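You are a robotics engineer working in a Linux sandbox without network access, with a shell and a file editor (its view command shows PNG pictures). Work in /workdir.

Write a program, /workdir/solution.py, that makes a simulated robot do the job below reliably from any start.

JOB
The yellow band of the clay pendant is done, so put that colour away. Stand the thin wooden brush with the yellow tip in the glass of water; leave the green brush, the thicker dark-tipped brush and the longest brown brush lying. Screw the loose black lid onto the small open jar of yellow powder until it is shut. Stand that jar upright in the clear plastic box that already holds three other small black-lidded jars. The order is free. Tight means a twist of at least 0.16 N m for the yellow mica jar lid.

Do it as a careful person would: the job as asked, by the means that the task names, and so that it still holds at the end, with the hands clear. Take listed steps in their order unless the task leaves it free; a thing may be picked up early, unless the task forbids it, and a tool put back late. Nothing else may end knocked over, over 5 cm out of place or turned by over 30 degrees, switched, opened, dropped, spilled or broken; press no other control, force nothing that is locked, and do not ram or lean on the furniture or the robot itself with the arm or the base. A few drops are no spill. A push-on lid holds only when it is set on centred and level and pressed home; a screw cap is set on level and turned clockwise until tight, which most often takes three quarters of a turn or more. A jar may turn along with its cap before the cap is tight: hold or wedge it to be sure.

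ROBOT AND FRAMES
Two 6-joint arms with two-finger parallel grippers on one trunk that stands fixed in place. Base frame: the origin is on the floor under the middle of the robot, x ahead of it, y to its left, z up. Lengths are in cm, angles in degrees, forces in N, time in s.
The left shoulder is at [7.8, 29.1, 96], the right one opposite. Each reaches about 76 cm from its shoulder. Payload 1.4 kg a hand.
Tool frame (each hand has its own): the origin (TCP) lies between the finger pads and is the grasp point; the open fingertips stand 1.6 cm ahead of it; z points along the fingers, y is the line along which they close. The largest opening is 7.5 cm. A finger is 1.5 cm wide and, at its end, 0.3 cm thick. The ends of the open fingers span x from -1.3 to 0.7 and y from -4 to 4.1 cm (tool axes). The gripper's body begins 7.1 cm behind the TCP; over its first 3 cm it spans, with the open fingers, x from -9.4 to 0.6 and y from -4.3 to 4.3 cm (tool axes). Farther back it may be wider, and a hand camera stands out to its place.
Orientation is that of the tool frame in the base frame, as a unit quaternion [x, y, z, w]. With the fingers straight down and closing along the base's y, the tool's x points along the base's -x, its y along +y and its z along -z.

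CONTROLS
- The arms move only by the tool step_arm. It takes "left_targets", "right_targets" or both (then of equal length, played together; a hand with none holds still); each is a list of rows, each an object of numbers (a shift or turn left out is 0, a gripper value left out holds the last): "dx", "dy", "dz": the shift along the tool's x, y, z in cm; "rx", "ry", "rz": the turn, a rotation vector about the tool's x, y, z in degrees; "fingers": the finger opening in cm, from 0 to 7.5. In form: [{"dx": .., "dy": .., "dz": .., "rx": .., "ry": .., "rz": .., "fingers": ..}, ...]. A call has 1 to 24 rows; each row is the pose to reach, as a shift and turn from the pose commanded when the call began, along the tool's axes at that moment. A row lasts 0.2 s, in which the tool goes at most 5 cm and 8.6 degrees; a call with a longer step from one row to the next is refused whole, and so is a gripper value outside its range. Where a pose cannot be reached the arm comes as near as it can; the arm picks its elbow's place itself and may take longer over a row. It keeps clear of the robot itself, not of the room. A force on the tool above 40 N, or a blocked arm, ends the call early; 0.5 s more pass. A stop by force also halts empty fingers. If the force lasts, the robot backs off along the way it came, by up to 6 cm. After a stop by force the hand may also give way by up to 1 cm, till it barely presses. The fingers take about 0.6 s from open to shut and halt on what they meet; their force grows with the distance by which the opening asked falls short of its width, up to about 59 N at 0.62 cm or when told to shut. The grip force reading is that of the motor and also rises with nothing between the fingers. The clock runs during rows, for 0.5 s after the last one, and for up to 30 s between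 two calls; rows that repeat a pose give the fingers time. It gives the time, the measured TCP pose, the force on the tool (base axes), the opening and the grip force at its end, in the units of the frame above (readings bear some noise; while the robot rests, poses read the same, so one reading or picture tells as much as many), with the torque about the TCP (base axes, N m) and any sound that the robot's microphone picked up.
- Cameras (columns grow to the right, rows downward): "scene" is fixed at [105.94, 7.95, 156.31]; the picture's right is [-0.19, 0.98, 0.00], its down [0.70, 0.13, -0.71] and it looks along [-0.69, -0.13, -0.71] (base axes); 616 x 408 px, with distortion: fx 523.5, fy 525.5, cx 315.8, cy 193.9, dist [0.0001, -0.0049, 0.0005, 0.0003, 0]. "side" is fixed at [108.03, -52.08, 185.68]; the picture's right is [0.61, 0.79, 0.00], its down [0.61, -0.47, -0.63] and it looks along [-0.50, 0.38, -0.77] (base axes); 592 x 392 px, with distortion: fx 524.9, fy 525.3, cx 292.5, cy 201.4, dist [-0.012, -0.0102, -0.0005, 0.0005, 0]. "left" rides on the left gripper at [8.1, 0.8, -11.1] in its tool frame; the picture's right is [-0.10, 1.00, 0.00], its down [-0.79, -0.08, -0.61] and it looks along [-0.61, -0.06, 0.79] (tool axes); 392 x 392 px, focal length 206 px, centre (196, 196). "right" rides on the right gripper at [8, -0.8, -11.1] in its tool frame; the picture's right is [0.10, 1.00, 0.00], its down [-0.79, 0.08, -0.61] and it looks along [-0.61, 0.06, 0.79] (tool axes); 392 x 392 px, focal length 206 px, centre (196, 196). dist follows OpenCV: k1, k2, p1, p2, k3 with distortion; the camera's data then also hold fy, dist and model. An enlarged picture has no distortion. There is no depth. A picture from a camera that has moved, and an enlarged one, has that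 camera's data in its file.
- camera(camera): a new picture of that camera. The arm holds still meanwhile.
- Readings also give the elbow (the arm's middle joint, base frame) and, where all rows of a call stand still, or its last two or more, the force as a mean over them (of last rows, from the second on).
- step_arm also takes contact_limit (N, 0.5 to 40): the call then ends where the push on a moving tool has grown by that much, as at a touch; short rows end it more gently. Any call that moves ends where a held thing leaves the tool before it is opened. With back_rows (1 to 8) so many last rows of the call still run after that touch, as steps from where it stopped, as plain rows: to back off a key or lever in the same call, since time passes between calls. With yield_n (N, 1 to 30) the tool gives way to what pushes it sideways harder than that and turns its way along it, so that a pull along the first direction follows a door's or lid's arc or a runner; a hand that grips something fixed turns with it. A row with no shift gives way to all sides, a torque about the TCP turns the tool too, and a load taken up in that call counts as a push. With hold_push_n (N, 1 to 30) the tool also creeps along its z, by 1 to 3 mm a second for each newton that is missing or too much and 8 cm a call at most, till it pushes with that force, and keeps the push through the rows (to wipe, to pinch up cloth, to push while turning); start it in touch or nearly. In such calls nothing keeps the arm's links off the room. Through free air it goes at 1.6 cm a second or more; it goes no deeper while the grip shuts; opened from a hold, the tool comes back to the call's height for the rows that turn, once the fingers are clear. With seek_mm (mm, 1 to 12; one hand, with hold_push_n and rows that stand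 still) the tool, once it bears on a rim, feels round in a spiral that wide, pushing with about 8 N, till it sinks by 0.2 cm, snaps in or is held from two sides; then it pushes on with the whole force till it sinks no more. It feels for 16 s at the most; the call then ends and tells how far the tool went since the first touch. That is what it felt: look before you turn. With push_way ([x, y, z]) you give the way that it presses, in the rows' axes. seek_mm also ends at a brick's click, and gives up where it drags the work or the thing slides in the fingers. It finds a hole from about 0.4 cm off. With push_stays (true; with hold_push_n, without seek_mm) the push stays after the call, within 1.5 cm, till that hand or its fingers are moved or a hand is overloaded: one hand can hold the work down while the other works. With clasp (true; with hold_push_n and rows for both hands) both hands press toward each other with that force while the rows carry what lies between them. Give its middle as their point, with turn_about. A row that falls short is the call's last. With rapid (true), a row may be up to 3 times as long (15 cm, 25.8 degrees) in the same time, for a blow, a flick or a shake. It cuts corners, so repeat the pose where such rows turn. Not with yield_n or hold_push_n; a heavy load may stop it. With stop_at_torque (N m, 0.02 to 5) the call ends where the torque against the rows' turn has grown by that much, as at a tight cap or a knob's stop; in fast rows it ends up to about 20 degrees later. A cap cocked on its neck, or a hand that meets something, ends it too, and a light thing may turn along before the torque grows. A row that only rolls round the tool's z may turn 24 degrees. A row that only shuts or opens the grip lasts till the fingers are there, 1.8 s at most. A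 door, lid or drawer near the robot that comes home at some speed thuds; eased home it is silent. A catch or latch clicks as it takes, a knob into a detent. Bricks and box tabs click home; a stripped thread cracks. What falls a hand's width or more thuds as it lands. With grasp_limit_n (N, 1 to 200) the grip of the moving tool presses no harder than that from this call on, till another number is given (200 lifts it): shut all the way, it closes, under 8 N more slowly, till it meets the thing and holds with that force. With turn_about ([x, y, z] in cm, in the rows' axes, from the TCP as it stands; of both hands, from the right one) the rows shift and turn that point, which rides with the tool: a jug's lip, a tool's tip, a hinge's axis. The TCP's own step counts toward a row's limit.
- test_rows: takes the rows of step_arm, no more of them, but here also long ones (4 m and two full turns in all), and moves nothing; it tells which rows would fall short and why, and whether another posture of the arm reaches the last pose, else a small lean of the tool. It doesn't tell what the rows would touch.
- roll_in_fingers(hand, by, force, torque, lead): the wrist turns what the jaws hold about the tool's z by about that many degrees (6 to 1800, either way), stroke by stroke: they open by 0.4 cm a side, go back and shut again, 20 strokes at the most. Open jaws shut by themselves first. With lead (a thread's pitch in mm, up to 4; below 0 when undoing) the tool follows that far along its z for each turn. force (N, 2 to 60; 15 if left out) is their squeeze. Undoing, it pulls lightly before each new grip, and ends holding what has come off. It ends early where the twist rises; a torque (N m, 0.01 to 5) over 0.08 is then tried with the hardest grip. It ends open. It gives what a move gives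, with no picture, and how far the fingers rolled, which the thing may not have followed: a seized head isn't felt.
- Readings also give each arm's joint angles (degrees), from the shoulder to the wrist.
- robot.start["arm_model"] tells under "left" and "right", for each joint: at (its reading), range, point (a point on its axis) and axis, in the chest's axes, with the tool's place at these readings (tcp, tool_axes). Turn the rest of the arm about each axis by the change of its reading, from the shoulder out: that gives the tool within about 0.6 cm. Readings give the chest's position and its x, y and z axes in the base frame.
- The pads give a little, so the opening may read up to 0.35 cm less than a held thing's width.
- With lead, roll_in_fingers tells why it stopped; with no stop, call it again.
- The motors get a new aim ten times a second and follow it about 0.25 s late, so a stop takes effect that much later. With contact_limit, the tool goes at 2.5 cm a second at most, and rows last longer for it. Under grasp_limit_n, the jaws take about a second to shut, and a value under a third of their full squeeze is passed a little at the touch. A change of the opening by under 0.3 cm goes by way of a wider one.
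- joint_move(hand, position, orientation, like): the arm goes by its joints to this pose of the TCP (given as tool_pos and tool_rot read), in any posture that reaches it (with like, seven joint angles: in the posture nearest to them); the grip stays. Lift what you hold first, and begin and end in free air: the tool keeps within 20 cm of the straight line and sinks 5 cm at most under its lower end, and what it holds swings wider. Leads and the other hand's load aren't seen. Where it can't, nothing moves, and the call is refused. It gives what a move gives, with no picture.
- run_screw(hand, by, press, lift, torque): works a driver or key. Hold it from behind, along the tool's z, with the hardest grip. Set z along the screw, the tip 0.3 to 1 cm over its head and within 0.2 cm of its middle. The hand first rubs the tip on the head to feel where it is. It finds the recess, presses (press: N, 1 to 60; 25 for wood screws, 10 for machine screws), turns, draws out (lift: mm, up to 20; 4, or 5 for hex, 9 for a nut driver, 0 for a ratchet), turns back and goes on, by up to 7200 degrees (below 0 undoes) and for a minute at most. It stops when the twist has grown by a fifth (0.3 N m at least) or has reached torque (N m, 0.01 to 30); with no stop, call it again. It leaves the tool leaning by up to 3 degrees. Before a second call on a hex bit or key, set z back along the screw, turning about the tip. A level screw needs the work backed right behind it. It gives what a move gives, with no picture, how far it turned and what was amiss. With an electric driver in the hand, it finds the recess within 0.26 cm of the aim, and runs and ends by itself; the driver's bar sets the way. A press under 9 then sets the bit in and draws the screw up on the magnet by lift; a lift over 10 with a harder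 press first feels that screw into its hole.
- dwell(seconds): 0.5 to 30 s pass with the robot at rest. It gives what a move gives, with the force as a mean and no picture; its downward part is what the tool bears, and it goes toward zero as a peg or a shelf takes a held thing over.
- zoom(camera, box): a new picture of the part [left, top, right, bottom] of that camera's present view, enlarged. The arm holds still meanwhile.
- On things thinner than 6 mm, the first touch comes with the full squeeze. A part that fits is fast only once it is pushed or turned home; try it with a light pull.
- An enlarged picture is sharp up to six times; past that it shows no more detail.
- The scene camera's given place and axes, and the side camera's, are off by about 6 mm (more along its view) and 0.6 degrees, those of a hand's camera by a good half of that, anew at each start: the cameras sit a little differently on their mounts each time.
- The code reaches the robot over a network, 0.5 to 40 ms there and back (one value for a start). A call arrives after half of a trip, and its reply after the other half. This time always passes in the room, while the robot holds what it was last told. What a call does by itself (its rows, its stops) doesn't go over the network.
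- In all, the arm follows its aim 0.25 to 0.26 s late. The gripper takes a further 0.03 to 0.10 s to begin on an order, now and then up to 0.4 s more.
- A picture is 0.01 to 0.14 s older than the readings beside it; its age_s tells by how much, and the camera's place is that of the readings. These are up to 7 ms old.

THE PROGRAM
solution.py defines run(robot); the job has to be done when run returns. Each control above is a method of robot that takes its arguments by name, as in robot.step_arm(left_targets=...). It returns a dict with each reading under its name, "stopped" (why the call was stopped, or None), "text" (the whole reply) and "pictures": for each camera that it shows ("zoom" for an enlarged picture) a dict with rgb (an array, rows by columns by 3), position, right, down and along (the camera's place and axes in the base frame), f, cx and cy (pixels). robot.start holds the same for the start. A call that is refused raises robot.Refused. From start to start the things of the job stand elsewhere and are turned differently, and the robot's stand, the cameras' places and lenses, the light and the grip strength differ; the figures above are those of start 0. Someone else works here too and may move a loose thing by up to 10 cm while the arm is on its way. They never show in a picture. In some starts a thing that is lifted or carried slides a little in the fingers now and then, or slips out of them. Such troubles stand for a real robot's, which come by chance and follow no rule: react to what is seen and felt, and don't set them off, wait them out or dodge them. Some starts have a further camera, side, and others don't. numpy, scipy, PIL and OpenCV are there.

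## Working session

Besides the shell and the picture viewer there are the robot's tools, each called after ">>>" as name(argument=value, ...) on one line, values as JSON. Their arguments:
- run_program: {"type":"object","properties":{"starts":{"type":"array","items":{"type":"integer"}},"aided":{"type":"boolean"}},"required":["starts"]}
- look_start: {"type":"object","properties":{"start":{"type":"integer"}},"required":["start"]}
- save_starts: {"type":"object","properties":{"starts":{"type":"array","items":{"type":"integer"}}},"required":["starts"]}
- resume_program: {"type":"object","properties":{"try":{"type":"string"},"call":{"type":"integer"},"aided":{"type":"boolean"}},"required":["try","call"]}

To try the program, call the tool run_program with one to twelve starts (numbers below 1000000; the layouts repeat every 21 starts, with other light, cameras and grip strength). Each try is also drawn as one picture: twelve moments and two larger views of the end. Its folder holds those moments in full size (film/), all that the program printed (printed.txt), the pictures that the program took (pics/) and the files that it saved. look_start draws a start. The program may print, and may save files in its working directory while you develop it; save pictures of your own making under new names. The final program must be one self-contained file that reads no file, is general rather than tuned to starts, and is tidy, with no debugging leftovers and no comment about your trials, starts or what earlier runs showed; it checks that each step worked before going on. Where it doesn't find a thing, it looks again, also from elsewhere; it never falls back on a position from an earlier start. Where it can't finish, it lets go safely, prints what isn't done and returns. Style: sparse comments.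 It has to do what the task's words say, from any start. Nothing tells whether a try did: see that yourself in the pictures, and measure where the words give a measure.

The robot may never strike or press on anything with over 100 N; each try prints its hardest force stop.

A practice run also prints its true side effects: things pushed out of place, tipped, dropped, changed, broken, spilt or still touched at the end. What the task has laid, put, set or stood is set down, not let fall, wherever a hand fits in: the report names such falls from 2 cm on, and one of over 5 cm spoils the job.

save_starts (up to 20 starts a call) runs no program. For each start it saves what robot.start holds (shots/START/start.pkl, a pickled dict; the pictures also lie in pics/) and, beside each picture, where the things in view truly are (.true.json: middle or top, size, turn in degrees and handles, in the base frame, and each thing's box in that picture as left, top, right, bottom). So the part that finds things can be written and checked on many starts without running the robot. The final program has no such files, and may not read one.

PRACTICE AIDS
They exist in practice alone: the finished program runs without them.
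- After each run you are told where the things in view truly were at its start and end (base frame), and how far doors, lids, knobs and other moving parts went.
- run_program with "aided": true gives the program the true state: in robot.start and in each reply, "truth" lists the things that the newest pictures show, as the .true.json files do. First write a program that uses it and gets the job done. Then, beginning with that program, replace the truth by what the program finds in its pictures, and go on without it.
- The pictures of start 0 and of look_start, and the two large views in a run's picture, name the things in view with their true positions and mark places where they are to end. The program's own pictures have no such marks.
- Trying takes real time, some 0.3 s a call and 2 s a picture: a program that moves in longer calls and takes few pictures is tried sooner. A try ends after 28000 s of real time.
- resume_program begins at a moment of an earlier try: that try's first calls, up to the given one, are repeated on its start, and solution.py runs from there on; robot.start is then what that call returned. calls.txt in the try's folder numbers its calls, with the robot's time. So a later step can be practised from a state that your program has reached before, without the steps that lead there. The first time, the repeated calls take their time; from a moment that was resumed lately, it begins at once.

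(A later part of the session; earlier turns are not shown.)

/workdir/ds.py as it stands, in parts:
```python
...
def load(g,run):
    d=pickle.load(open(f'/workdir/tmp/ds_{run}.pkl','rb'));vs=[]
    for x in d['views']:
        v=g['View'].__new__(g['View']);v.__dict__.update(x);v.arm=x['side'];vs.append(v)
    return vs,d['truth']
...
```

>>> run_program(starts=[1,2,3,4,5,6,7,9], aided=true)

```text
start 1: the program ran to its end; ended at 261 s after 153 calls; force stops 0; side effects: none; picture: runs/027_start1/film.png
truly, at the start (base frame, cm): round paint brush middle [31.2, 11.5, 80.4], turned 92.0 degrees; water cup top [34.5, -1.9, 80.7], turned -90.0 degrees; yellow mica jar middle [41.1, 10.5, 81.8], turned 161.0 degrees; clear pigment box top [58.9, -20.6, 80.1], turned -116.0 degrees; short paint brush middle [34.2, 9.5, 80.4], turned -79.0 degrees; thin paint brush middle [37.4, 11.7, 80.4], turned -69.0 degrees; yellow mica jar lid middle [38.0, 4.0, 80.8], turned -90.0 degrees; brush water glass middle [34.5, -1.8, 83.9], turned -90.0 degrees; paper scrap middle [38.7, 21.5, 80.3], its own corners [[32.3, 24.0, 80.7], [38.1, 14.7, 81.3], [45.2, 18.9, 80.8], [39.3, 28.4, 80.4]], 100% lying open; silicone mat middle [43.5, 12.3, 80.1], turned -90.0 degrees; oval clay pendant middle [40.0, 22.3, 80.3], turned -60.0 degrees; order form middle [32.1, -28.2, 80.0], its own corners [[25.6, -14.0, 80.1], [24.6, -41.9, 80.0], [38.6, -42.4, 80.0], [39.6, -14.5, 80.0]], 100% lying open; long paint brush middle [39.9, -5.8, 80.5], turned -7.0 degrees; clay scrap middle [44.0, -29.4, 84.6], turned 168.0 degrees; clear plastic bag middle [43.8, -29.3, 84.5]; needle tool middle [46.8, 13.8, 80.5], turned -32.0 degrees
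truly, at the end (base frame, cm): round paint brush middle [36.6, -4.6, 88.7], turned 127.0 degrees; water cup top [34.5, -1.9, 80.6], turned -90.0 degrees; yellow mica jar middle [61.7, -18.5, 81.8], turned -155.0 degrees; clear pigment box top [58.9, -20.6, 80.1], turned -116.0 degrees; order form middle [32.1, -28.2, 80.0], its own corners [[25.6, -14.0, 80.1], [24.6, -41.9, 80.0], [38.6, -42.4, 80.0], [39.6, -14.5, 80.0]], 100% lying open; clay scrap middle [43.9, -29.4, 84.6], turned 167.0 degrees; clear plastic bag middle [43.8, -29.3, 84.5]; clay scrap middle [43.7, -29.6, 83.9], turned -125.0 degrees; paper scrap middle [38.7, 21.5, 80.3], its own corners [[32.3, 24.0, 80.7], [38.1, 14.7, 81.3], [45.2, 18.9, 80.8], [39.3, 28.4, 80.4]], 100% lying open; clay scrap middle [44.1, -29.3, 83.2], turned -171.0 degrees; clay scrap middle [43.6, -29.5, 82.4], turned -139.0 degrees; oval clay pendant middle [40.0, 22.3, 80.3], turned -60.0 degrees; purple mica jar lid middle [45.3, 29.9, 83.0], turned 92.0 degrees; clay scrap middle [43.9, -29.5, 81.5], turned -165.0 degrees; clay scrap middle [43.8, -29.4, 80.7], turned -151.0 degrees; packing slip middle [42.4, -24.8, 80.0], its own corners [[37.7, -13.7, 80.0], [33.9, -33.3, 80.0], [47.1, -35.9, 80.0], [50.9, -16.3, 80.0]], 100% lying open
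calls 153

start 2: the program ran to its end; ended at 305 s after 192 calls; force stops 0; side effects: none; picture: runs/027_start2/film.png
truly, at the start (base frame, cm): round paint brush middle [36.2, 11.5, 80.4], turned 92.0 degrees; water cup top [39.5, -1.9, 80.7], turned -90.0 degrees; yellow mica jar middle [46.1, 10.6, 81.8], turned 161.0 degrees; clear pigment box top [63.9, -20.6, 80.1], turned -116.0 degrees; short paint brush middle [39.2, 9.5, 80.4], turned -79.0 degrees; brush water glass middle [39.5, -1.8, 83.9], turned -90.0 degrees; thin paint brush middle [42.4, 11.7, 80.4], turned -69.0 degrees; yellow mica jar lid middle [43.0, 4.0, 80.8], turned -90.0 degrees; paper scrap middle [43.7, 21.5, 80.3], its own corners [[37.3, 24.0, 80.7], [43.1, 14.7, 81.3], [50.2, 18.9, 80.8], [44.3, 28.4, 80.4]], 100% lying open; oval clay pendant middle [45.0, 22.3, 80.3], turned -60.0 degrees; silicone mat middle [48.5, 12.4, 80.1], turned -90.0 degrees; long paint brush middle [44.9, -5.8, 80.5], turned -7.0 degrees; needle tool middle [51.8, 13.8, 80.5], turned -32.0 degrees; bead pot lid middle [52.2, 6.6, 81.2], turned 67.0 degrees; glitter pot lid middle [47.9, -2.1, 80.9], turned -70.0 degrees; order form middle [37.1, -28.2, 80.0], its own corners [[30.6, -14.0, 80.1], [29.6, -41.9, 80.0], [43.6, -42.4, 80.0], [44.6, -14.5, 80.0]], 100% lying open
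truly, at the end (base frame, cm): round paint brush middle [41.5, -4.7, 88.7], turned 128.0 degrees; water cup top [39.5, -1.9, 80.6], turned -90.0 degrees; yellow mica jar middle [66.2, -17.4, 81.8], turned -85.0 degrees; clear pigment box top [63.9, -20.6, 80.1], turned -116.0 degrees; order form middle [37.1, -28.2, 80.0], its own corners [[30.6, -14.0, 80.1], [29.6, -41.9, 80.0], [43.6, -42.4, 80.0], [44.6, -14.5, 80.0]], 100% lying open; clay scrap middle [49.0, -29.4, 84.6], turned 168.0 degrees; paper scrap middle [43.7, 21.5, 80.3], its own corners [[37.3, 24.0, 80.7], [43.1, 14.7, 81.3], [50.2, 18.9, 80.8], [44.3, 28.4, 80.4]], 100% lying open; clear plastic bag middle [48.8, -29.3, 84.5]; clay scrap middle [48.8, -29.6, 83.9], turned -124.0 degrees; oval clay pendant middle [45.0, 22.3, 80.3], turned -60.0 degrees; clay scrap middle [49.2, -29.3, 83.2], turned -170.0 degrees; clay scrap middle [48.7, -29.6, 82.4], turned -138.0 degrees; purple mica jar lid middle [50.3, 29.9, 83.0], turned 92.0 degrees; clay scrap middle [49.0, -29.5, 81.5], turned -164.0 degrees; packing slip middle [47.4, -24.8, 80.0], its own corners [[42.7, -13.7, 80.0], [38.9, -33.3, 80.0], [52.1, -35.9, 80.0], [55.9, -16.3, 80.0]], 100% lying open; clay scrap middle [48.9, -29.5, 80.7], turned -150.0 degrees
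calls 192

start 3: the program ran to its end; ended at 241 s after 156 calls; force stops 1, the hardest at 40 N; side effects: none; picture: runs/027_start3/film.png
truly, at the start (base frame, cm): round paint brush middle [36.2, 16.5, 80.4], turned 92.0 degrees; water cup top [39.5, 3.1, 80.7], turned -90.0 degrees; yellow mica jar middle [46.1, 15.5, 81.8], turned 161.0 degrees; clear pigment box top [63.9, -15.6, 80.1], turned -116.0 degrees; short paint brush middle [39.2, 14.5, 80.4], turned -79.0 degrees; thin paint brush middle [42.4, 16.7, 80.4], turned -69.0 degrees; paper scrap middle [43.7, 26.5, 80.3], its own corners [[37.3, 29.0, 80.7], [43.1, 19.7, 81.3], [50.2, 23.9, 80.8], [44.3, 33.4, 80.4]], 100% lying open; oval clay pendant middle [45.0, 27.3, 80.3], turned -60.0 degrees; brush water glass middle [39.5, 3.2, 83.9], turned -90.0 degrees; yellow mica jar lid middle [43.0, 9.0, 80.8], turned -90.0 degrees; silicone mat middle [48.5, 17.3, 80.1], turned -90.0 degrees; needle tool middle [51.8, 18.8, 80.5], turned -32.0 degrees; purple mica jar lid middle [50.3, 34.9, 83.0], turned 92.0 degrees; order form middle [37.1, -23.2, 80.0], its own corners [[30.6, -9.0, 80.1], [29.6, -36.9, 80.0], [43.6, -37.4, 80.0], [44.6, -9.5, 80.0]], 100% lying open; long paint brush middle [44.9, -0.8, 80.5], turned -7.0 degrees; purple mica jar middle [50.3, 34.9, 81.8], turned 92.0 degrees
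truly, at the end (base frame, cm): round paint brush middle [42.3, 1.0, 88.6], turned 142.0 degrees; water cup top [39.5, 3.1, 80.6], turned -90.0 degrees; yellow mica jar middle [67.2, -13.6, 81.8], turned -152.0 degrees; clear pigment box top [63.9, -15.6, 80.1], turned -116.0 degrees; order form middle [37.1, -23.2, 80.0], its own corners [[30.6, -9.0, 80.1], [29.6, -36.9, 80.0], [43.6, -37.4, 80.0], [44.6, -9.5, 80.0]], 100% lying open; paper scrap middle [43.7, 26.5, 80.3], its own corners [[37.3, 29.0, 80.7], [43.1, 19.7, 81.3], [50.2, 23.9, 80.8], [44.3, 33.4, 80.4]], 100% lying open; oval clay pendant middle [45.0, 27.3, 80.3], turned -60.0 degrees; short paint brush middle [39.2, 14.5, 80.4], turned -79.0 degrees; paper wipe middle [41.8, -42.8, 80.6], its own corners [[36.2, -38.9, 80.9], [36.4, -46.9, 81.0], [47.3, -46.7, 81.1], [47.1, -38.4, 81.1]], 73% lying open; clay scrap middle [49.0, -24.4, 84.6], turned 168.0 degrees; clear plastic bag middle [48.8, -24.3, 84.5]; clay scrap middle [48.8, -24.6, 83.9], turned -124.0 degrees; thin paint brush middle [42.4, 16.7, 80.4], turned -69.0 degrees; clay scrap middle [49.2, -24.3, 83.2], turned -170.0 degrees; clay scrap middle [48.7, -24.6, 82.4], turned -138.0 degrees; purple mica jar lid middle [50.3, 34.9, 83.0], turned 92.0 degrees
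Trying to stand the brush in the glass: the right hand was stopped: stopped in row 6 (right hand): the force on the tool passed its limit at 40 N (the readings are from after the stop); the commanded pose is now the measured one.
calls 156

start 4: the program ran to its end; ended at 290 s after 177 calls; force stops 0; side effects: none; picture: runs/027_start4/film.png
truly, at the start (base frame, cm): round paint brush middle [31.2, 11.5, 80.4], turned 92.0 degrees; water cup top [34.5, -1.9, 80.7], turned -90.0 degrees; yellow mica jar middle [41.1, 10.5, 81.8], turned 161.0 degrees; clear pigment box top [58.9, -20.6, 80.1], turned -116.0 degrees; short paint brush middle [34.2, 9.5, 80.4], turned -79.0 degrees; thin paint brush middle [37.4, 11.7, 80.4], turned -69.0 degrees; brush water glass middle [34.5, -1.8, 83.9], turned -90.0 degrees; yellow mica jar lid middle [38.0, 4.0, 80.8], turned -90.0 degrees; paper scrap middle [38.7, 21.5, 80.3], its own corners [[32.3, 24.0, 80.7], [38.1, 14.7, 81.3], [45.2, 18.9, 80.8], [39.3, 28.4, 80.4]], 100% lying open; silicone mat middle [43.5, 12.3, 80.1], turned -90.0 degrees; oval clay pendant middle [40.0, 22.3, 80.3], turned -60.0 degrees; long paint brush middle [39.9, -5.8, 80.5], turned -7.0 degrees; order form middle [32.1, -28.2, 80.0], its own corners [[25.6, -14.0, 80.1], [24.6, -41.9, 80.0], [38.6, -42.4, 80.0], [39.6, -14.5, 80.0]], 100% lying open; needle tool middle [46.8, 13.8, 80.5], turned -32.0 degrees; bead pot lid middle [47.2, 6.6, 81.2], turned 67.0 degrees; clay scrap middle [44.0, -29.4, 84.6], turned 168.0 degrees
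truly, at the end (base frame, cm): round paint brush middle [34.7, -5.4, 88.7], turned 101.0 degrees; water cup top [34.5, -1.9, 80.6], turned -90.0 degrees; yellow mica jar middle [61.9, -19.6, 81.8], turned 1.0 degrees; clear pigment box top [58.8, -20.7, 80.1], turned -116.0 degrees; order form middle [32.1, -28.2, 80.0], its own corners [[25.6, -14.0, 80.1], [24.6, -41.9, 80.0], [38.6, -42.4, 80.0], [39.6, -14.5, 80.0]], 100% lying open; clay scrap middle [44.0, -29.4, 84.6], turned 168.0 degrees; clear plastic bag middle [43.8, -29.3, 84.5]; clay scrap middle [43.8, -29.6, 83.9], turned -124.0 degrees; clay scrap middle [44.2, -29.3, 83.2], turned -170.0 degrees; paper scrap middle [38.7, 21.5, 80.3], its own corners [[32.3, 24.0, 80.7], [38.1, 14.7, 81.3], [45.2, 18.9, 80.8], [39.3, 28.4, 80.4]], 100% lying open; clay scrap middle [43.7, -29.6, 82.4], turned -138.0 degrees; oval clay pendant middle [40.0, 22.3, 80.3], turned -60.0 degrees; purple mica jar lid middle [45.3, 29.9, 83.0], turned 92.0 degrees; clay scrap middle [44.0, -29.5, 81.5], turned -164.0 degrees; packing slip middle [42.4, -24.8, 80.0], its own corners [[37.7, -13.7, 80.0], [33.9, -33.3, 80.0], [47.1, -35.9, 80.0], [50.9, -16.3, 80.0]], 100% lying open; clay scrap middle [43.9, -29.5, 80.7], turned -150.0 degrees
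calls 177

start 5: the program ran to its end; ended at 293 s after 175 calls; force stops 0; side effects: none; picture: runs/027_start5/film.png
truly, at the start (base frame, cm): round paint brush middle [36.2, 11.5, 80.4], turned 92.0 degrees; water cup top [39.5, -1.9, 80.7], turned -90.0 degrees; yellow mica jar middle [46.1, 10.5, 81.8], turned 161.0 degrees; clear pigment box top [63.9, -20.6, 80.1], turned -116.0 degrees; brush water glass middle [39.5, -1.8, 83.9], turned -90.0 degrees; short paint brush middle [39.2, 9.5, 80.4], turned -79.0 degrees; thin paint brush middle [42.4, 11.7, 80.4], turned -69.0 degrees; yellow mica jar lid middle [43.0, 4.0, 80.8], turned -90.0 degrees; paper scrap middle [43.7, 21.5, 80.3], its own corners [[37.3, 24.0, 80.7], [43.1, 14.7, 81.3], [50.2, 18.9, 80.8], [44.3, 28.4, 80.4]], 100% lying open; long paint brush middle [44.9, -5.8, 80.5], turned -7.0 degrees; oval clay pendant middle [45.0, 22.3, 80.3], turned -60.0 degrees; silicone mat middle [48.5, 12.3, 80.1], turned -90.0 degrees; order form middle [37.1, -28.2, 80.0], its own corners [[30.6, -14.0, 80.1], [29.6, -41.9, 80.0], [43.6, -42.4, 80.0], [44.6, -14.5, 80.0]], 100% lying open; glitter pot lid middle [47.9, -2.1, 80.9], turned -70.0 degrees; glitter pot middle [47.9, -2.1, 80.6], turned -70.0 degrees; needle tool middle [51.8, 13.8, 80.5], turned -32.0 degrees
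truly, at the end (base frame, cm): round paint brush middle [41.7, -4.6, 88.7], turned 129.0 degrees; water cup top [39.5, -1.9, 80.6], turned -90.0 degrees; yellow mica jar middle [67.2, -18.3, 81.8], turned -158.0 degrees; clear pigment box top [63.9, -20.6, 80.1], turned -116.0 degrees; order form middle [37.1, -28.2, 80.0], its own corners [[30.6, -14.0, 80.1], [29.6, -41.9, 80.0], [43.6, -42.4, 80.0], [44.6, -14.5, 80.0]], 100% lying open; clay scrap middle [49.0, -29.4, 84.6], turned 168.0 degrees; clear plastic bag middle [48.8, -29.3, 84.5]; clay scrap middle [48.8, -29.6, 83.9], turned -124.0 degrees; paper scrap middle [43.7, 21.5, 80.3], its own corners [[37.3, 24.0, 80.7], [43.1, 14.7, 81.3], [50.2, 18.9, 80.8], [44.3, 28.4, 80.4]], 100% lying open; clay scrap middle [49.2, -29.3, 83.2], turned -170.0 degrees; clay scrap middle [48.7, -29.6, 82.4], turned -138.0 degrees; oval clay pendant middle [45.0, 22.3, 80.3], turned -60.0 degrees; clay scrap middle [49.0, -29.5, 81.5], turned -164.0 degrees; packing slip middle [47.4, -24.8, 80.0], its own corners [[42.7, -13.7, 80.0], [38.9, -33.3, 80.0], [52.1, -35.9, 80.0], [55.9, -16.3, 80.0]], 100% lying open; purple mica jar lid middle [50.3, 29.9, 83.0], turned 92.0 degrees; clay scrap middle [48.9, -29.5, 80.7], turned -150.0 degrees
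calls 175

start 6: the program ran to its end; ended at 273 s after 168 calls; force stops 0; side effects: none; picture: runs/027_start6/film.png
truly, at the start (base frame, cm): round paint brush middle [31.2, 11.5, 80.4], turned 92.0 degrees; water cup top [34.5, -1.9, 80.7], turned -90.0 degrees; yellow mica jar middle [41.1, 10.5, 81.8], turned 161.0 degrees; clear pigment box top [58.9, -20.6, 80.1], turned -116.0 degrees; brush water glass middle [34.5, -1.8, 83.9], turned -90.0 degrees; short paint brush middle [34.2, 9.5, 80.4], turned -79.0 degrees; thin paint brush middle [37.4, 11.7, 80.4], turned -69.0 degrees; yellow mica jar lid middle [38.0, 4.0, 80.8], turned -90.0 degrees; long paint brush middle [39.9, -5.8, 80.5], turned -7.0 degrees; paper scrap middle [38.7, 21.5, 80.3], its own corners [[32.3, 24.0, 80.7], [38.1, 14.7, 81.3], [45.2, 18.9, 80.8], [39.3, 28.4, 80.4]], 100% lying open; glitter pot lid middle [42.9, -2.1, 80.9], turned -70.0 degrees; silicone mat middle [43.5, 12.3, 80.1], turned -90.0 degrees; glitter pot middle [42.9, -2.1, 80.6], turned -70.0 degrees; oval clay pendant middle [40.0, 22.3, 80.3], turned -60.0 degrees; order form middle [32.1, -28.2, 80.0], its own corners [[25.6, -14.0, 80.1], [24.6, -41.9, 80.0], [38.6, -42.4, 80.0], [39.6, -14.5, 80.0]], 100% lying open; needle tool middle [46.8, 13.8, 80.5], turned -32.0 degrees
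truly, at the end (base frame, cm): round paint brush middle [36.6, -4.7, 88.7], turned 130.0 degrees; water cup top [34.5, -1.9, 80.6], turned -90.0 degrees; yellow mica jar middle [62.1, -19.4, 81.8], turned 169.0 degrees; clear pigment box top [58.9, -20.6, 80.1], turned -116.0 degrees; order form middle [32.1, -28.2, 80.0], its own corners [[25.6, -14.0, 80.1], [24.6, -41.9, 80.0], [38.6, -42.4, 80.0], [39.6, -14.5, 80.0]], 100% lying open; clay scrap middle [44.0, -29.4, 84.6], turned 168.0 degrees; clear plastic bag middle [43.8, -29.3, 84.5]; clay scrap middle [43.8, -29.6, 83.9], turned -124.0 degrees; clay scrap middle [44.2, -29.3, 83.2], turned -170.0 degrees; clay scrap middle [43.7, -29.6, 82.4], turned -138.0 degrees; paper scrap middle [38.7, 21.5, 80.3], its own corners [[32.3, 24.0, 80.7], [38.1, 14.7, 81.3], [45.2, 18.9, 80.8], [39.3, 28.4, 80.4]], 100% lying open; oval clay pendant middle [40.0, 22.3, 80.3], turned -60.0 degrees; purple mica jar lid middle [45.3, 29.9, 83.0], turned 92.0 degrees; clay scrap middle [44.0, -29.5, 81.5], turned -164.0 degrees; packing slip middle [42.4, -24.8, 80.0], its own corners [[37.7, -13.7, 80.0], [33.9, -33.3, 80.0], [47.1, -35.9, 80.0], [50.9, -16.3, 80.0]], 100% lying open; clay scrap middle [43.9, -29.5, 80.7], turned -150.0 degrees
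calls 168

start 7: the program ran to its end; ended at 336 s after 204 calls; force stops 0; side effects: none; picture: runs/027_start7/film.png
truly, at the start (base frame, cm): round paint brush middle [36.2, 11.5, 80.4], turned 92.0 degrees; water cup top [39.5, -1.9, 80.7], turned -90.0 degrees; yellow mica jar middle [46.1, 10.5, 81.8], turned 161.0 degrees; clear pigment box top [63.9, -20.6, 80.1], turned -116.0 degrees; short paint brush middle [39.2, 9.5, 80.4], turned -79.0 degrees; brush water glass middle [39.5, -1.8, 83.9], turned -90.0 degrees; thin paint brush middle [42.4, 11.7, 80.4], turned -69.0 degrees; yellow mica jar lid middle [43.0, 4.0, 80.8], turned -90.0 degrees; paper scrap middle [43.7, 21.5, 80.3], its own corners [[37.3, 24.0, 80.7], [43.1, 14.7, 81.3], [50.2, 18.9, 80.8], [44.3, 28.4, 80.4]], 100% lying open; order form middle [37.1, -28.2, 80.0], its own corners [[30.6, -14.0, 80.1], [29.6, -41.9, 80.0], [43.6, -42.4, 80.0], [44.6, -14.5, 80.0]], 100% lying open; oval clay pendant middle [45.0, 22.3, 80.3], turned -60.0 degrees; long paint brush middle [44.9, -5.8, 80.5], turned -7.0 degrees; silicone mat middle [48.5, 12.3, 80.1], turned -90.0 degrees; needle tool middle [51.8, 13.8, 80.5], turned -32.0 degrees; glitter pot lid middle [47.9, -2.1, 80.9], turned -70.0 degrees; packing slip middle [47.4, -24.8, 80.0], its own corners [[42.7, -13.7, 80.0], [38.9, -33.3, 80.0], [52.1, -35.9, 80.0], [55.9, -16.3, 80.0]], 100% lying open
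truly, at the end (base frame, cm): round paint brush middle [41.1, -5.0, 88.6], turned 117.0 degrees; water cup top [39.5, -1.9, 80.6], turned -90.0 degrees; yellow mica jar middle [67.0, -18.2, 81.8], turned -136.0 degrees; clear pigment box top [63.9, -20.6, 80.1], turned -116.0 degrees; order form middle [37.1, -28.2, 80.0], its own corners [[30.6, -14.0, 80.1], [29.6, -41.9, 80.0], [43.6, -42.4, 80.0], [44.6, -14.5, 80.0]], 100% lying open; clay scrap middle [49.0, -29.4, 84.6], turned 168.0 degrees; clear plastic bag middle [48.8, -29.3, 84.5]; clay scrap middle [48.8, -29.6, 83.9], turned -124.0 degrees; paper scrap middle [43.7, 21.5, 80.3], its own corners [[37.3, 24.0, 80.7], [43.1, 14.7, 81.3], [50.2, 18.9, 80.8], [44.3, 28.4, 80.4]], 100% lying open; oval clay pendant middle [45.0, 22.3, 80.3], turned -60.0 degrees; clay scrap middle [49.2, -29.3, 83.2], turned -170.0 degrees; clay scrap middle [48.7, -29.6, 82.4], turned -138.0 degrees; clay scrap middle [49.0, -29.5, 81.5], turned -164.0 degrees; purple mica jar lid middle [50.3, 29.9, 83.0], turned 92.0 degrees; packing slip middle [47.4, -24.8, 80.0], its own corners [[42.7, -13.7, 80.0], [38.9, -33.3, 80.0], [52.1, -35.9, 80.0], [55.9, -16.3, 80.0]], 100% lying open; clay scrap middle [48.9, -29.5, 80.7], turned -150.0 degrees
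Trying to stand the jar in the box: the right hand cannot reach [47.2 10.9 85.8].
calls 204

start 9: the program ran to its end; ended at 285 s after 170 calls; force stops 0; side effects: none; picture: runs/027_start9/film.png
truly, at the start (base frame, cm): round paint brush middle [36.2, 11.5, 80.4], turned 92.0 degrees; water cup top [39.5, -1.9, 80.7], turned -90.0 degrees; yellow mica jar middle [46.1, 10.6, 81.8], turned 161.0 degrees; clear pigment box top [63.9, -20.6, 80.1], turned -116.0 degrees; brush water glass middle [39.5, -1.8, 83.9], turned -90.0 degrees; short paint brush middle [39.2, 9.5, 80.4], turned -79.0 degrees; thin paint brush middle [42.4, 11.7, 80.4], turned -69.0 degrees; long paint brush middle [44.9, -5.8, 80.5], turned -7.0 degrees; paper scrap middle [43.7, 21.5, 80.3], its own corners [[37.3, 24.0, 80.7], [43.1, 14.7, 81.3], [50.2, 18.9, 80.8], [44.3, 28.4, 80.4]], 100% lying open; yellow mica jar lid middle [43.0, 4.0, 80.8], turned -90.0 degrees; oval clay pendant middle [45.0, 22.3, 80.3], turned -60.0 degrees; order form middle [37.1, -28.2, 80.0], its own corners [[30.6, -14.0, 80.1], [29.6, -41.9, 80.0], [43.6, -42.4, 80.0], [44.6, -14.5, 80.0]], 100% lying open; glitter pot lid middle [47.9, -2.1, 80.9], turned -70.0 degrees; glitter pot middle [47.9, -2.1, 80.6], turned -70.0 degrees; silicone mat middle [48.5, 12.4, 80.1], turned -90.0 degrees; packing slip middle [47.4, -24.8, 80.0], its own corners [[42.7, -13.7, 80.0], [38.9, -33.3, 80.0], [52.1, -35.9, 80.0], [55.9, -16.3, 80.0]], 100% lying open
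truly, at the end (base frame, cm): round paint brush middle [41.9, -4.4, 88.7], turned 129.0 degrees; water cup top [39.5, -1.9, 80.6], turned -90.0 degrees; yellow mica jar middle [67.5, -18.2, 81.8], turned 107.0 degrees; clear pigment box top [63.9, -20.6, 80.1], turned -116.0 degrees; order form middle [37.1, -28.2, 80.0], its own corners [[30.6, -14.0, 80.1], [29.6, -41.9, 80.0], [43.6, -42.4, 80.0], [44.6, -14.5, 80.0]], 100% lying open; paper scrap middle [43.7, 21.5, 80.3], its own corners [[37.3, 24.0, 80.7], [43.1, 14.7, 81.3], [50.2, 18.9, 80.8], [44.3, 28.4, 80.4]], 100% lying open; clay scrap middle [49.0, -29.4, 84.6], turned 168.0 degrees; clear plastic bag middle [48.8, -29.3, 84.5]; clay scrap middle [48.8, -29.6, 83.9], turned -124.0 degrees; oval clay pendant middle [45.0, 22.3, 80.3], turned -60.0 degrees; clay scrap middle [49.2, -29.3, 83.2], turned -170.0 degrees; clay scrap middle [48.7, -29.6, 82.4], turned -138.0 degrees; purple mica jar lid middle [50.3, 29.9, 83.0], turned 92.0 degrees; clay scrap middle [49.0, -29.5, 81.5], turned -164.0 degrees; packing slip middle [47.4, -24.8, 80.0], its own corners [[42.7, -13.7, 80.0], [38.9, -33.3, 80.0], [52.1, -35.9, 80.0], [55.9, -16.3, 80.0]], 100% lying open; clay scrap middle [48.9, -29.5, 80.7], turned -150.0 degrees
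calls 170
```

```bash
cd /workdir; for s in 1 2 3 4 5 6 7 9; do echo "== $s"; grep -E "^(twist|seated)" runs/027_start$s/log.txt | sed -E 's/.*gap [0-9.]+ //' | cut -c1-11 | tr '\n' '|'; echo; grep -E "^turn" runs/027_start$s/log.txt | sed -E 's/.*gap [0-9.]+ //' | cut -c1-12 | tr '\n' '|'; grep -E "^foot" runs/027_start$s/log.txt | sed -E 's/.*gap [0-9.]+ //'; done; cat runs/027_start3/log.txt | tail -9; grep -n "stopped" -l runs/027_start3/* ; python3 - <<'EOF'
import pickle
d=pickle.load(open('/workdir/runs/027_start3/rec.pkl','rb'))
print([n for n,c in enumerate(d['calls'],1) if isinstance(c[2],dict) and c[2]['stopped']])
EOF
```

```text
== 1
0.88 0.06 [|1.05 0.31 [|1.02 0.43 [|1.02 0.33 |1.04 0.3 |
89.44 |89.97 |83.95 (left |1.3 (left ha|[0.11 0.6  0.27] 0.55 
== 2
0.06 0.32 [|0.78 0.49 [|0.84 0.41 [|0.84 0.4 |0.85 0.31 |
89.16 |89.43 |59.36  (left|3.87 (left h|[0.41 0.71 0.72] 0.52 
== 3
0.76 0.06 [|0.83 0.62 [|0.82 0.78 [|0.84 0.7 |0.99 0.33 |
18.52 (left |1.6 (left ha|[-0.2  -0.08  0.12] 0.54 
== 4
0.6 0.13 [ |0.85 0.6 [ |0.82 0.56 [|0.8 0.26 |0.83 0.23 |
89.91 |89.69 |88.83 |2.77 (left h|1.36 (left h|[0.16 0.5  0.37] 0.55 
== 5
0.2 0.09 [ |1.01 0.35 [|1.01 0.57 [|1.0 0.6 |1.01 0.49 |
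90.46 |89.87 |69.55  (left|9.02 (left h|[0.24 0.46 0.68] 0.51 
== 6
0.61 0.09 [|0.65 0.19 [|0.66 0.32 [|0.68 0.22 |0.73 0.15 |
89.6 |89.64 |23.82  (left|5.83 (left h|[0.25 0.3  0.21] 0.55 
== 7
0.15 0.12 [|0.15 0.47 [|0.11 0.23 [|0.99 0.32 |0.99 0.29 |
89.42 |89.79 |88.98 |4.14 (left h|0.84 (left h|[0.2  0.18 0.14] 0.53 
== 9
-0.02 0.14 |-0.07 0.5 [|-0.07 0.56 |0.02 0.68 |0.74 0.21 [|0.75 0.66 [|0.77 0.72 [|0.78 0.6 |0.83 0.4 |
90.11 |90.17 |58.28  (left|1.37 (left h|[0.36 0.55 0.71] 0.55 
turn 86 p [ 44.17  14.88 102.88] tilt [  0. -33.] yaw 59 F [4. 0. 2.] gap 3.43 1.6 (left hand): the torque grew by the amount 
berth 99 p [ 25.86 -30.08 100.2 ] tilt [1. 0.] yaw -1 F [ 3.  1. -0.] gap 5.98 [ 67.48 -13.62  83.58] 35 0.0 
fit closed jar 112 p [46.73 16.06 84.65] tilt [32. 11.] yaw 20 F [6. 9. 0.] gap 4.58 [ 0.36  0.19 -0.04] 0.64 
berth 119 p [ 67.4  -13.77  86.54] tilt [34. -0.] yaw -0 F [-6. -3. -1.] gap 3.46 [ 67.48 -13.62  83.58] 
brush down 135 p [36.1  13.94 81.5 ] tilt [ -0. -19.] yaw -88 F [0. 1. 4.] gap 1.85 
brush grip 136 p [36.28 13.84 81.51] tilt [  0. -19.] yaw -88 F [-0. -0.  4.] gap 0.38 
brush up 137 p [36.21 13.82 84.25] tilt [  1. -20.] yaw -88 F [ 1.  0. -2.] gap 0.38 
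over glass 143 p [ 42.37   0.68 101.19] tilt [ 43. -36.] yaw -40 F [-0.  1.  1.] gap 0.38 
in glass 150 p [42.32  0.57 92.17] tilt [ 43. -36.] yaw -40 F [-0.  0.  2.] gap 0.38 
runs/027_start3/printed.txt
runs/027_start3/rec.pkl
runs/027_start3/solution.py
[81, 86, 127]grep: runs/027_start3/film: Is a directory
grep: runs/027_start3/pics: Is a directory
```

```bash
cd /workdir && ls && wc -l src/*.py *.py
```

```text
aid.py
an3.py
an4.py
an5.py
an6.py
an7.py
an8.py
an9.py
base.py
build.py
cal.py
devwrap.py
dlog.py
ds.py
e1.py
e2.py
e3.py
e4.py
e5.py
exp1.py
exp2.py
exp3.py
exp4.py
mont.py
off.py
pics
rc.py
runs
sfm.py
shots
solution.py
src
start0
t1.py
t2.py
t3.py
t_cal.py
tmp
    67 src/p1_base.py
   258 src/p2_arm.py
   299 src/p3_view.py
    74 src/p4_find.py
    78 src/p5_room.py
   488 src/p7_job.py
    47 aid.py
    11 an3.py
    11 an4.py
    36 an5.py
    22 an6.py
    23 an7.py
    18 an8.py
    26 an9.py
   103 base.py
     7 build.py
   146 cal.py
    48 devwrap.py
     4 dlog.py
    15 ds.py
    38 e1.py
    66 e2.py
    37 e3.py
    76 e4.py
    38 e5.py
    10 exp1.py
    17 exp2.py
    14 exp3.py
    16 exp4.py
    15 mont.py
    43 off.py
    10 rc.py
    89 sfm.py
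  1373 solution.py
     8 t1.py
    24 t2.py
    14 t3.py
    25 t_cal.py
  3694 total
```

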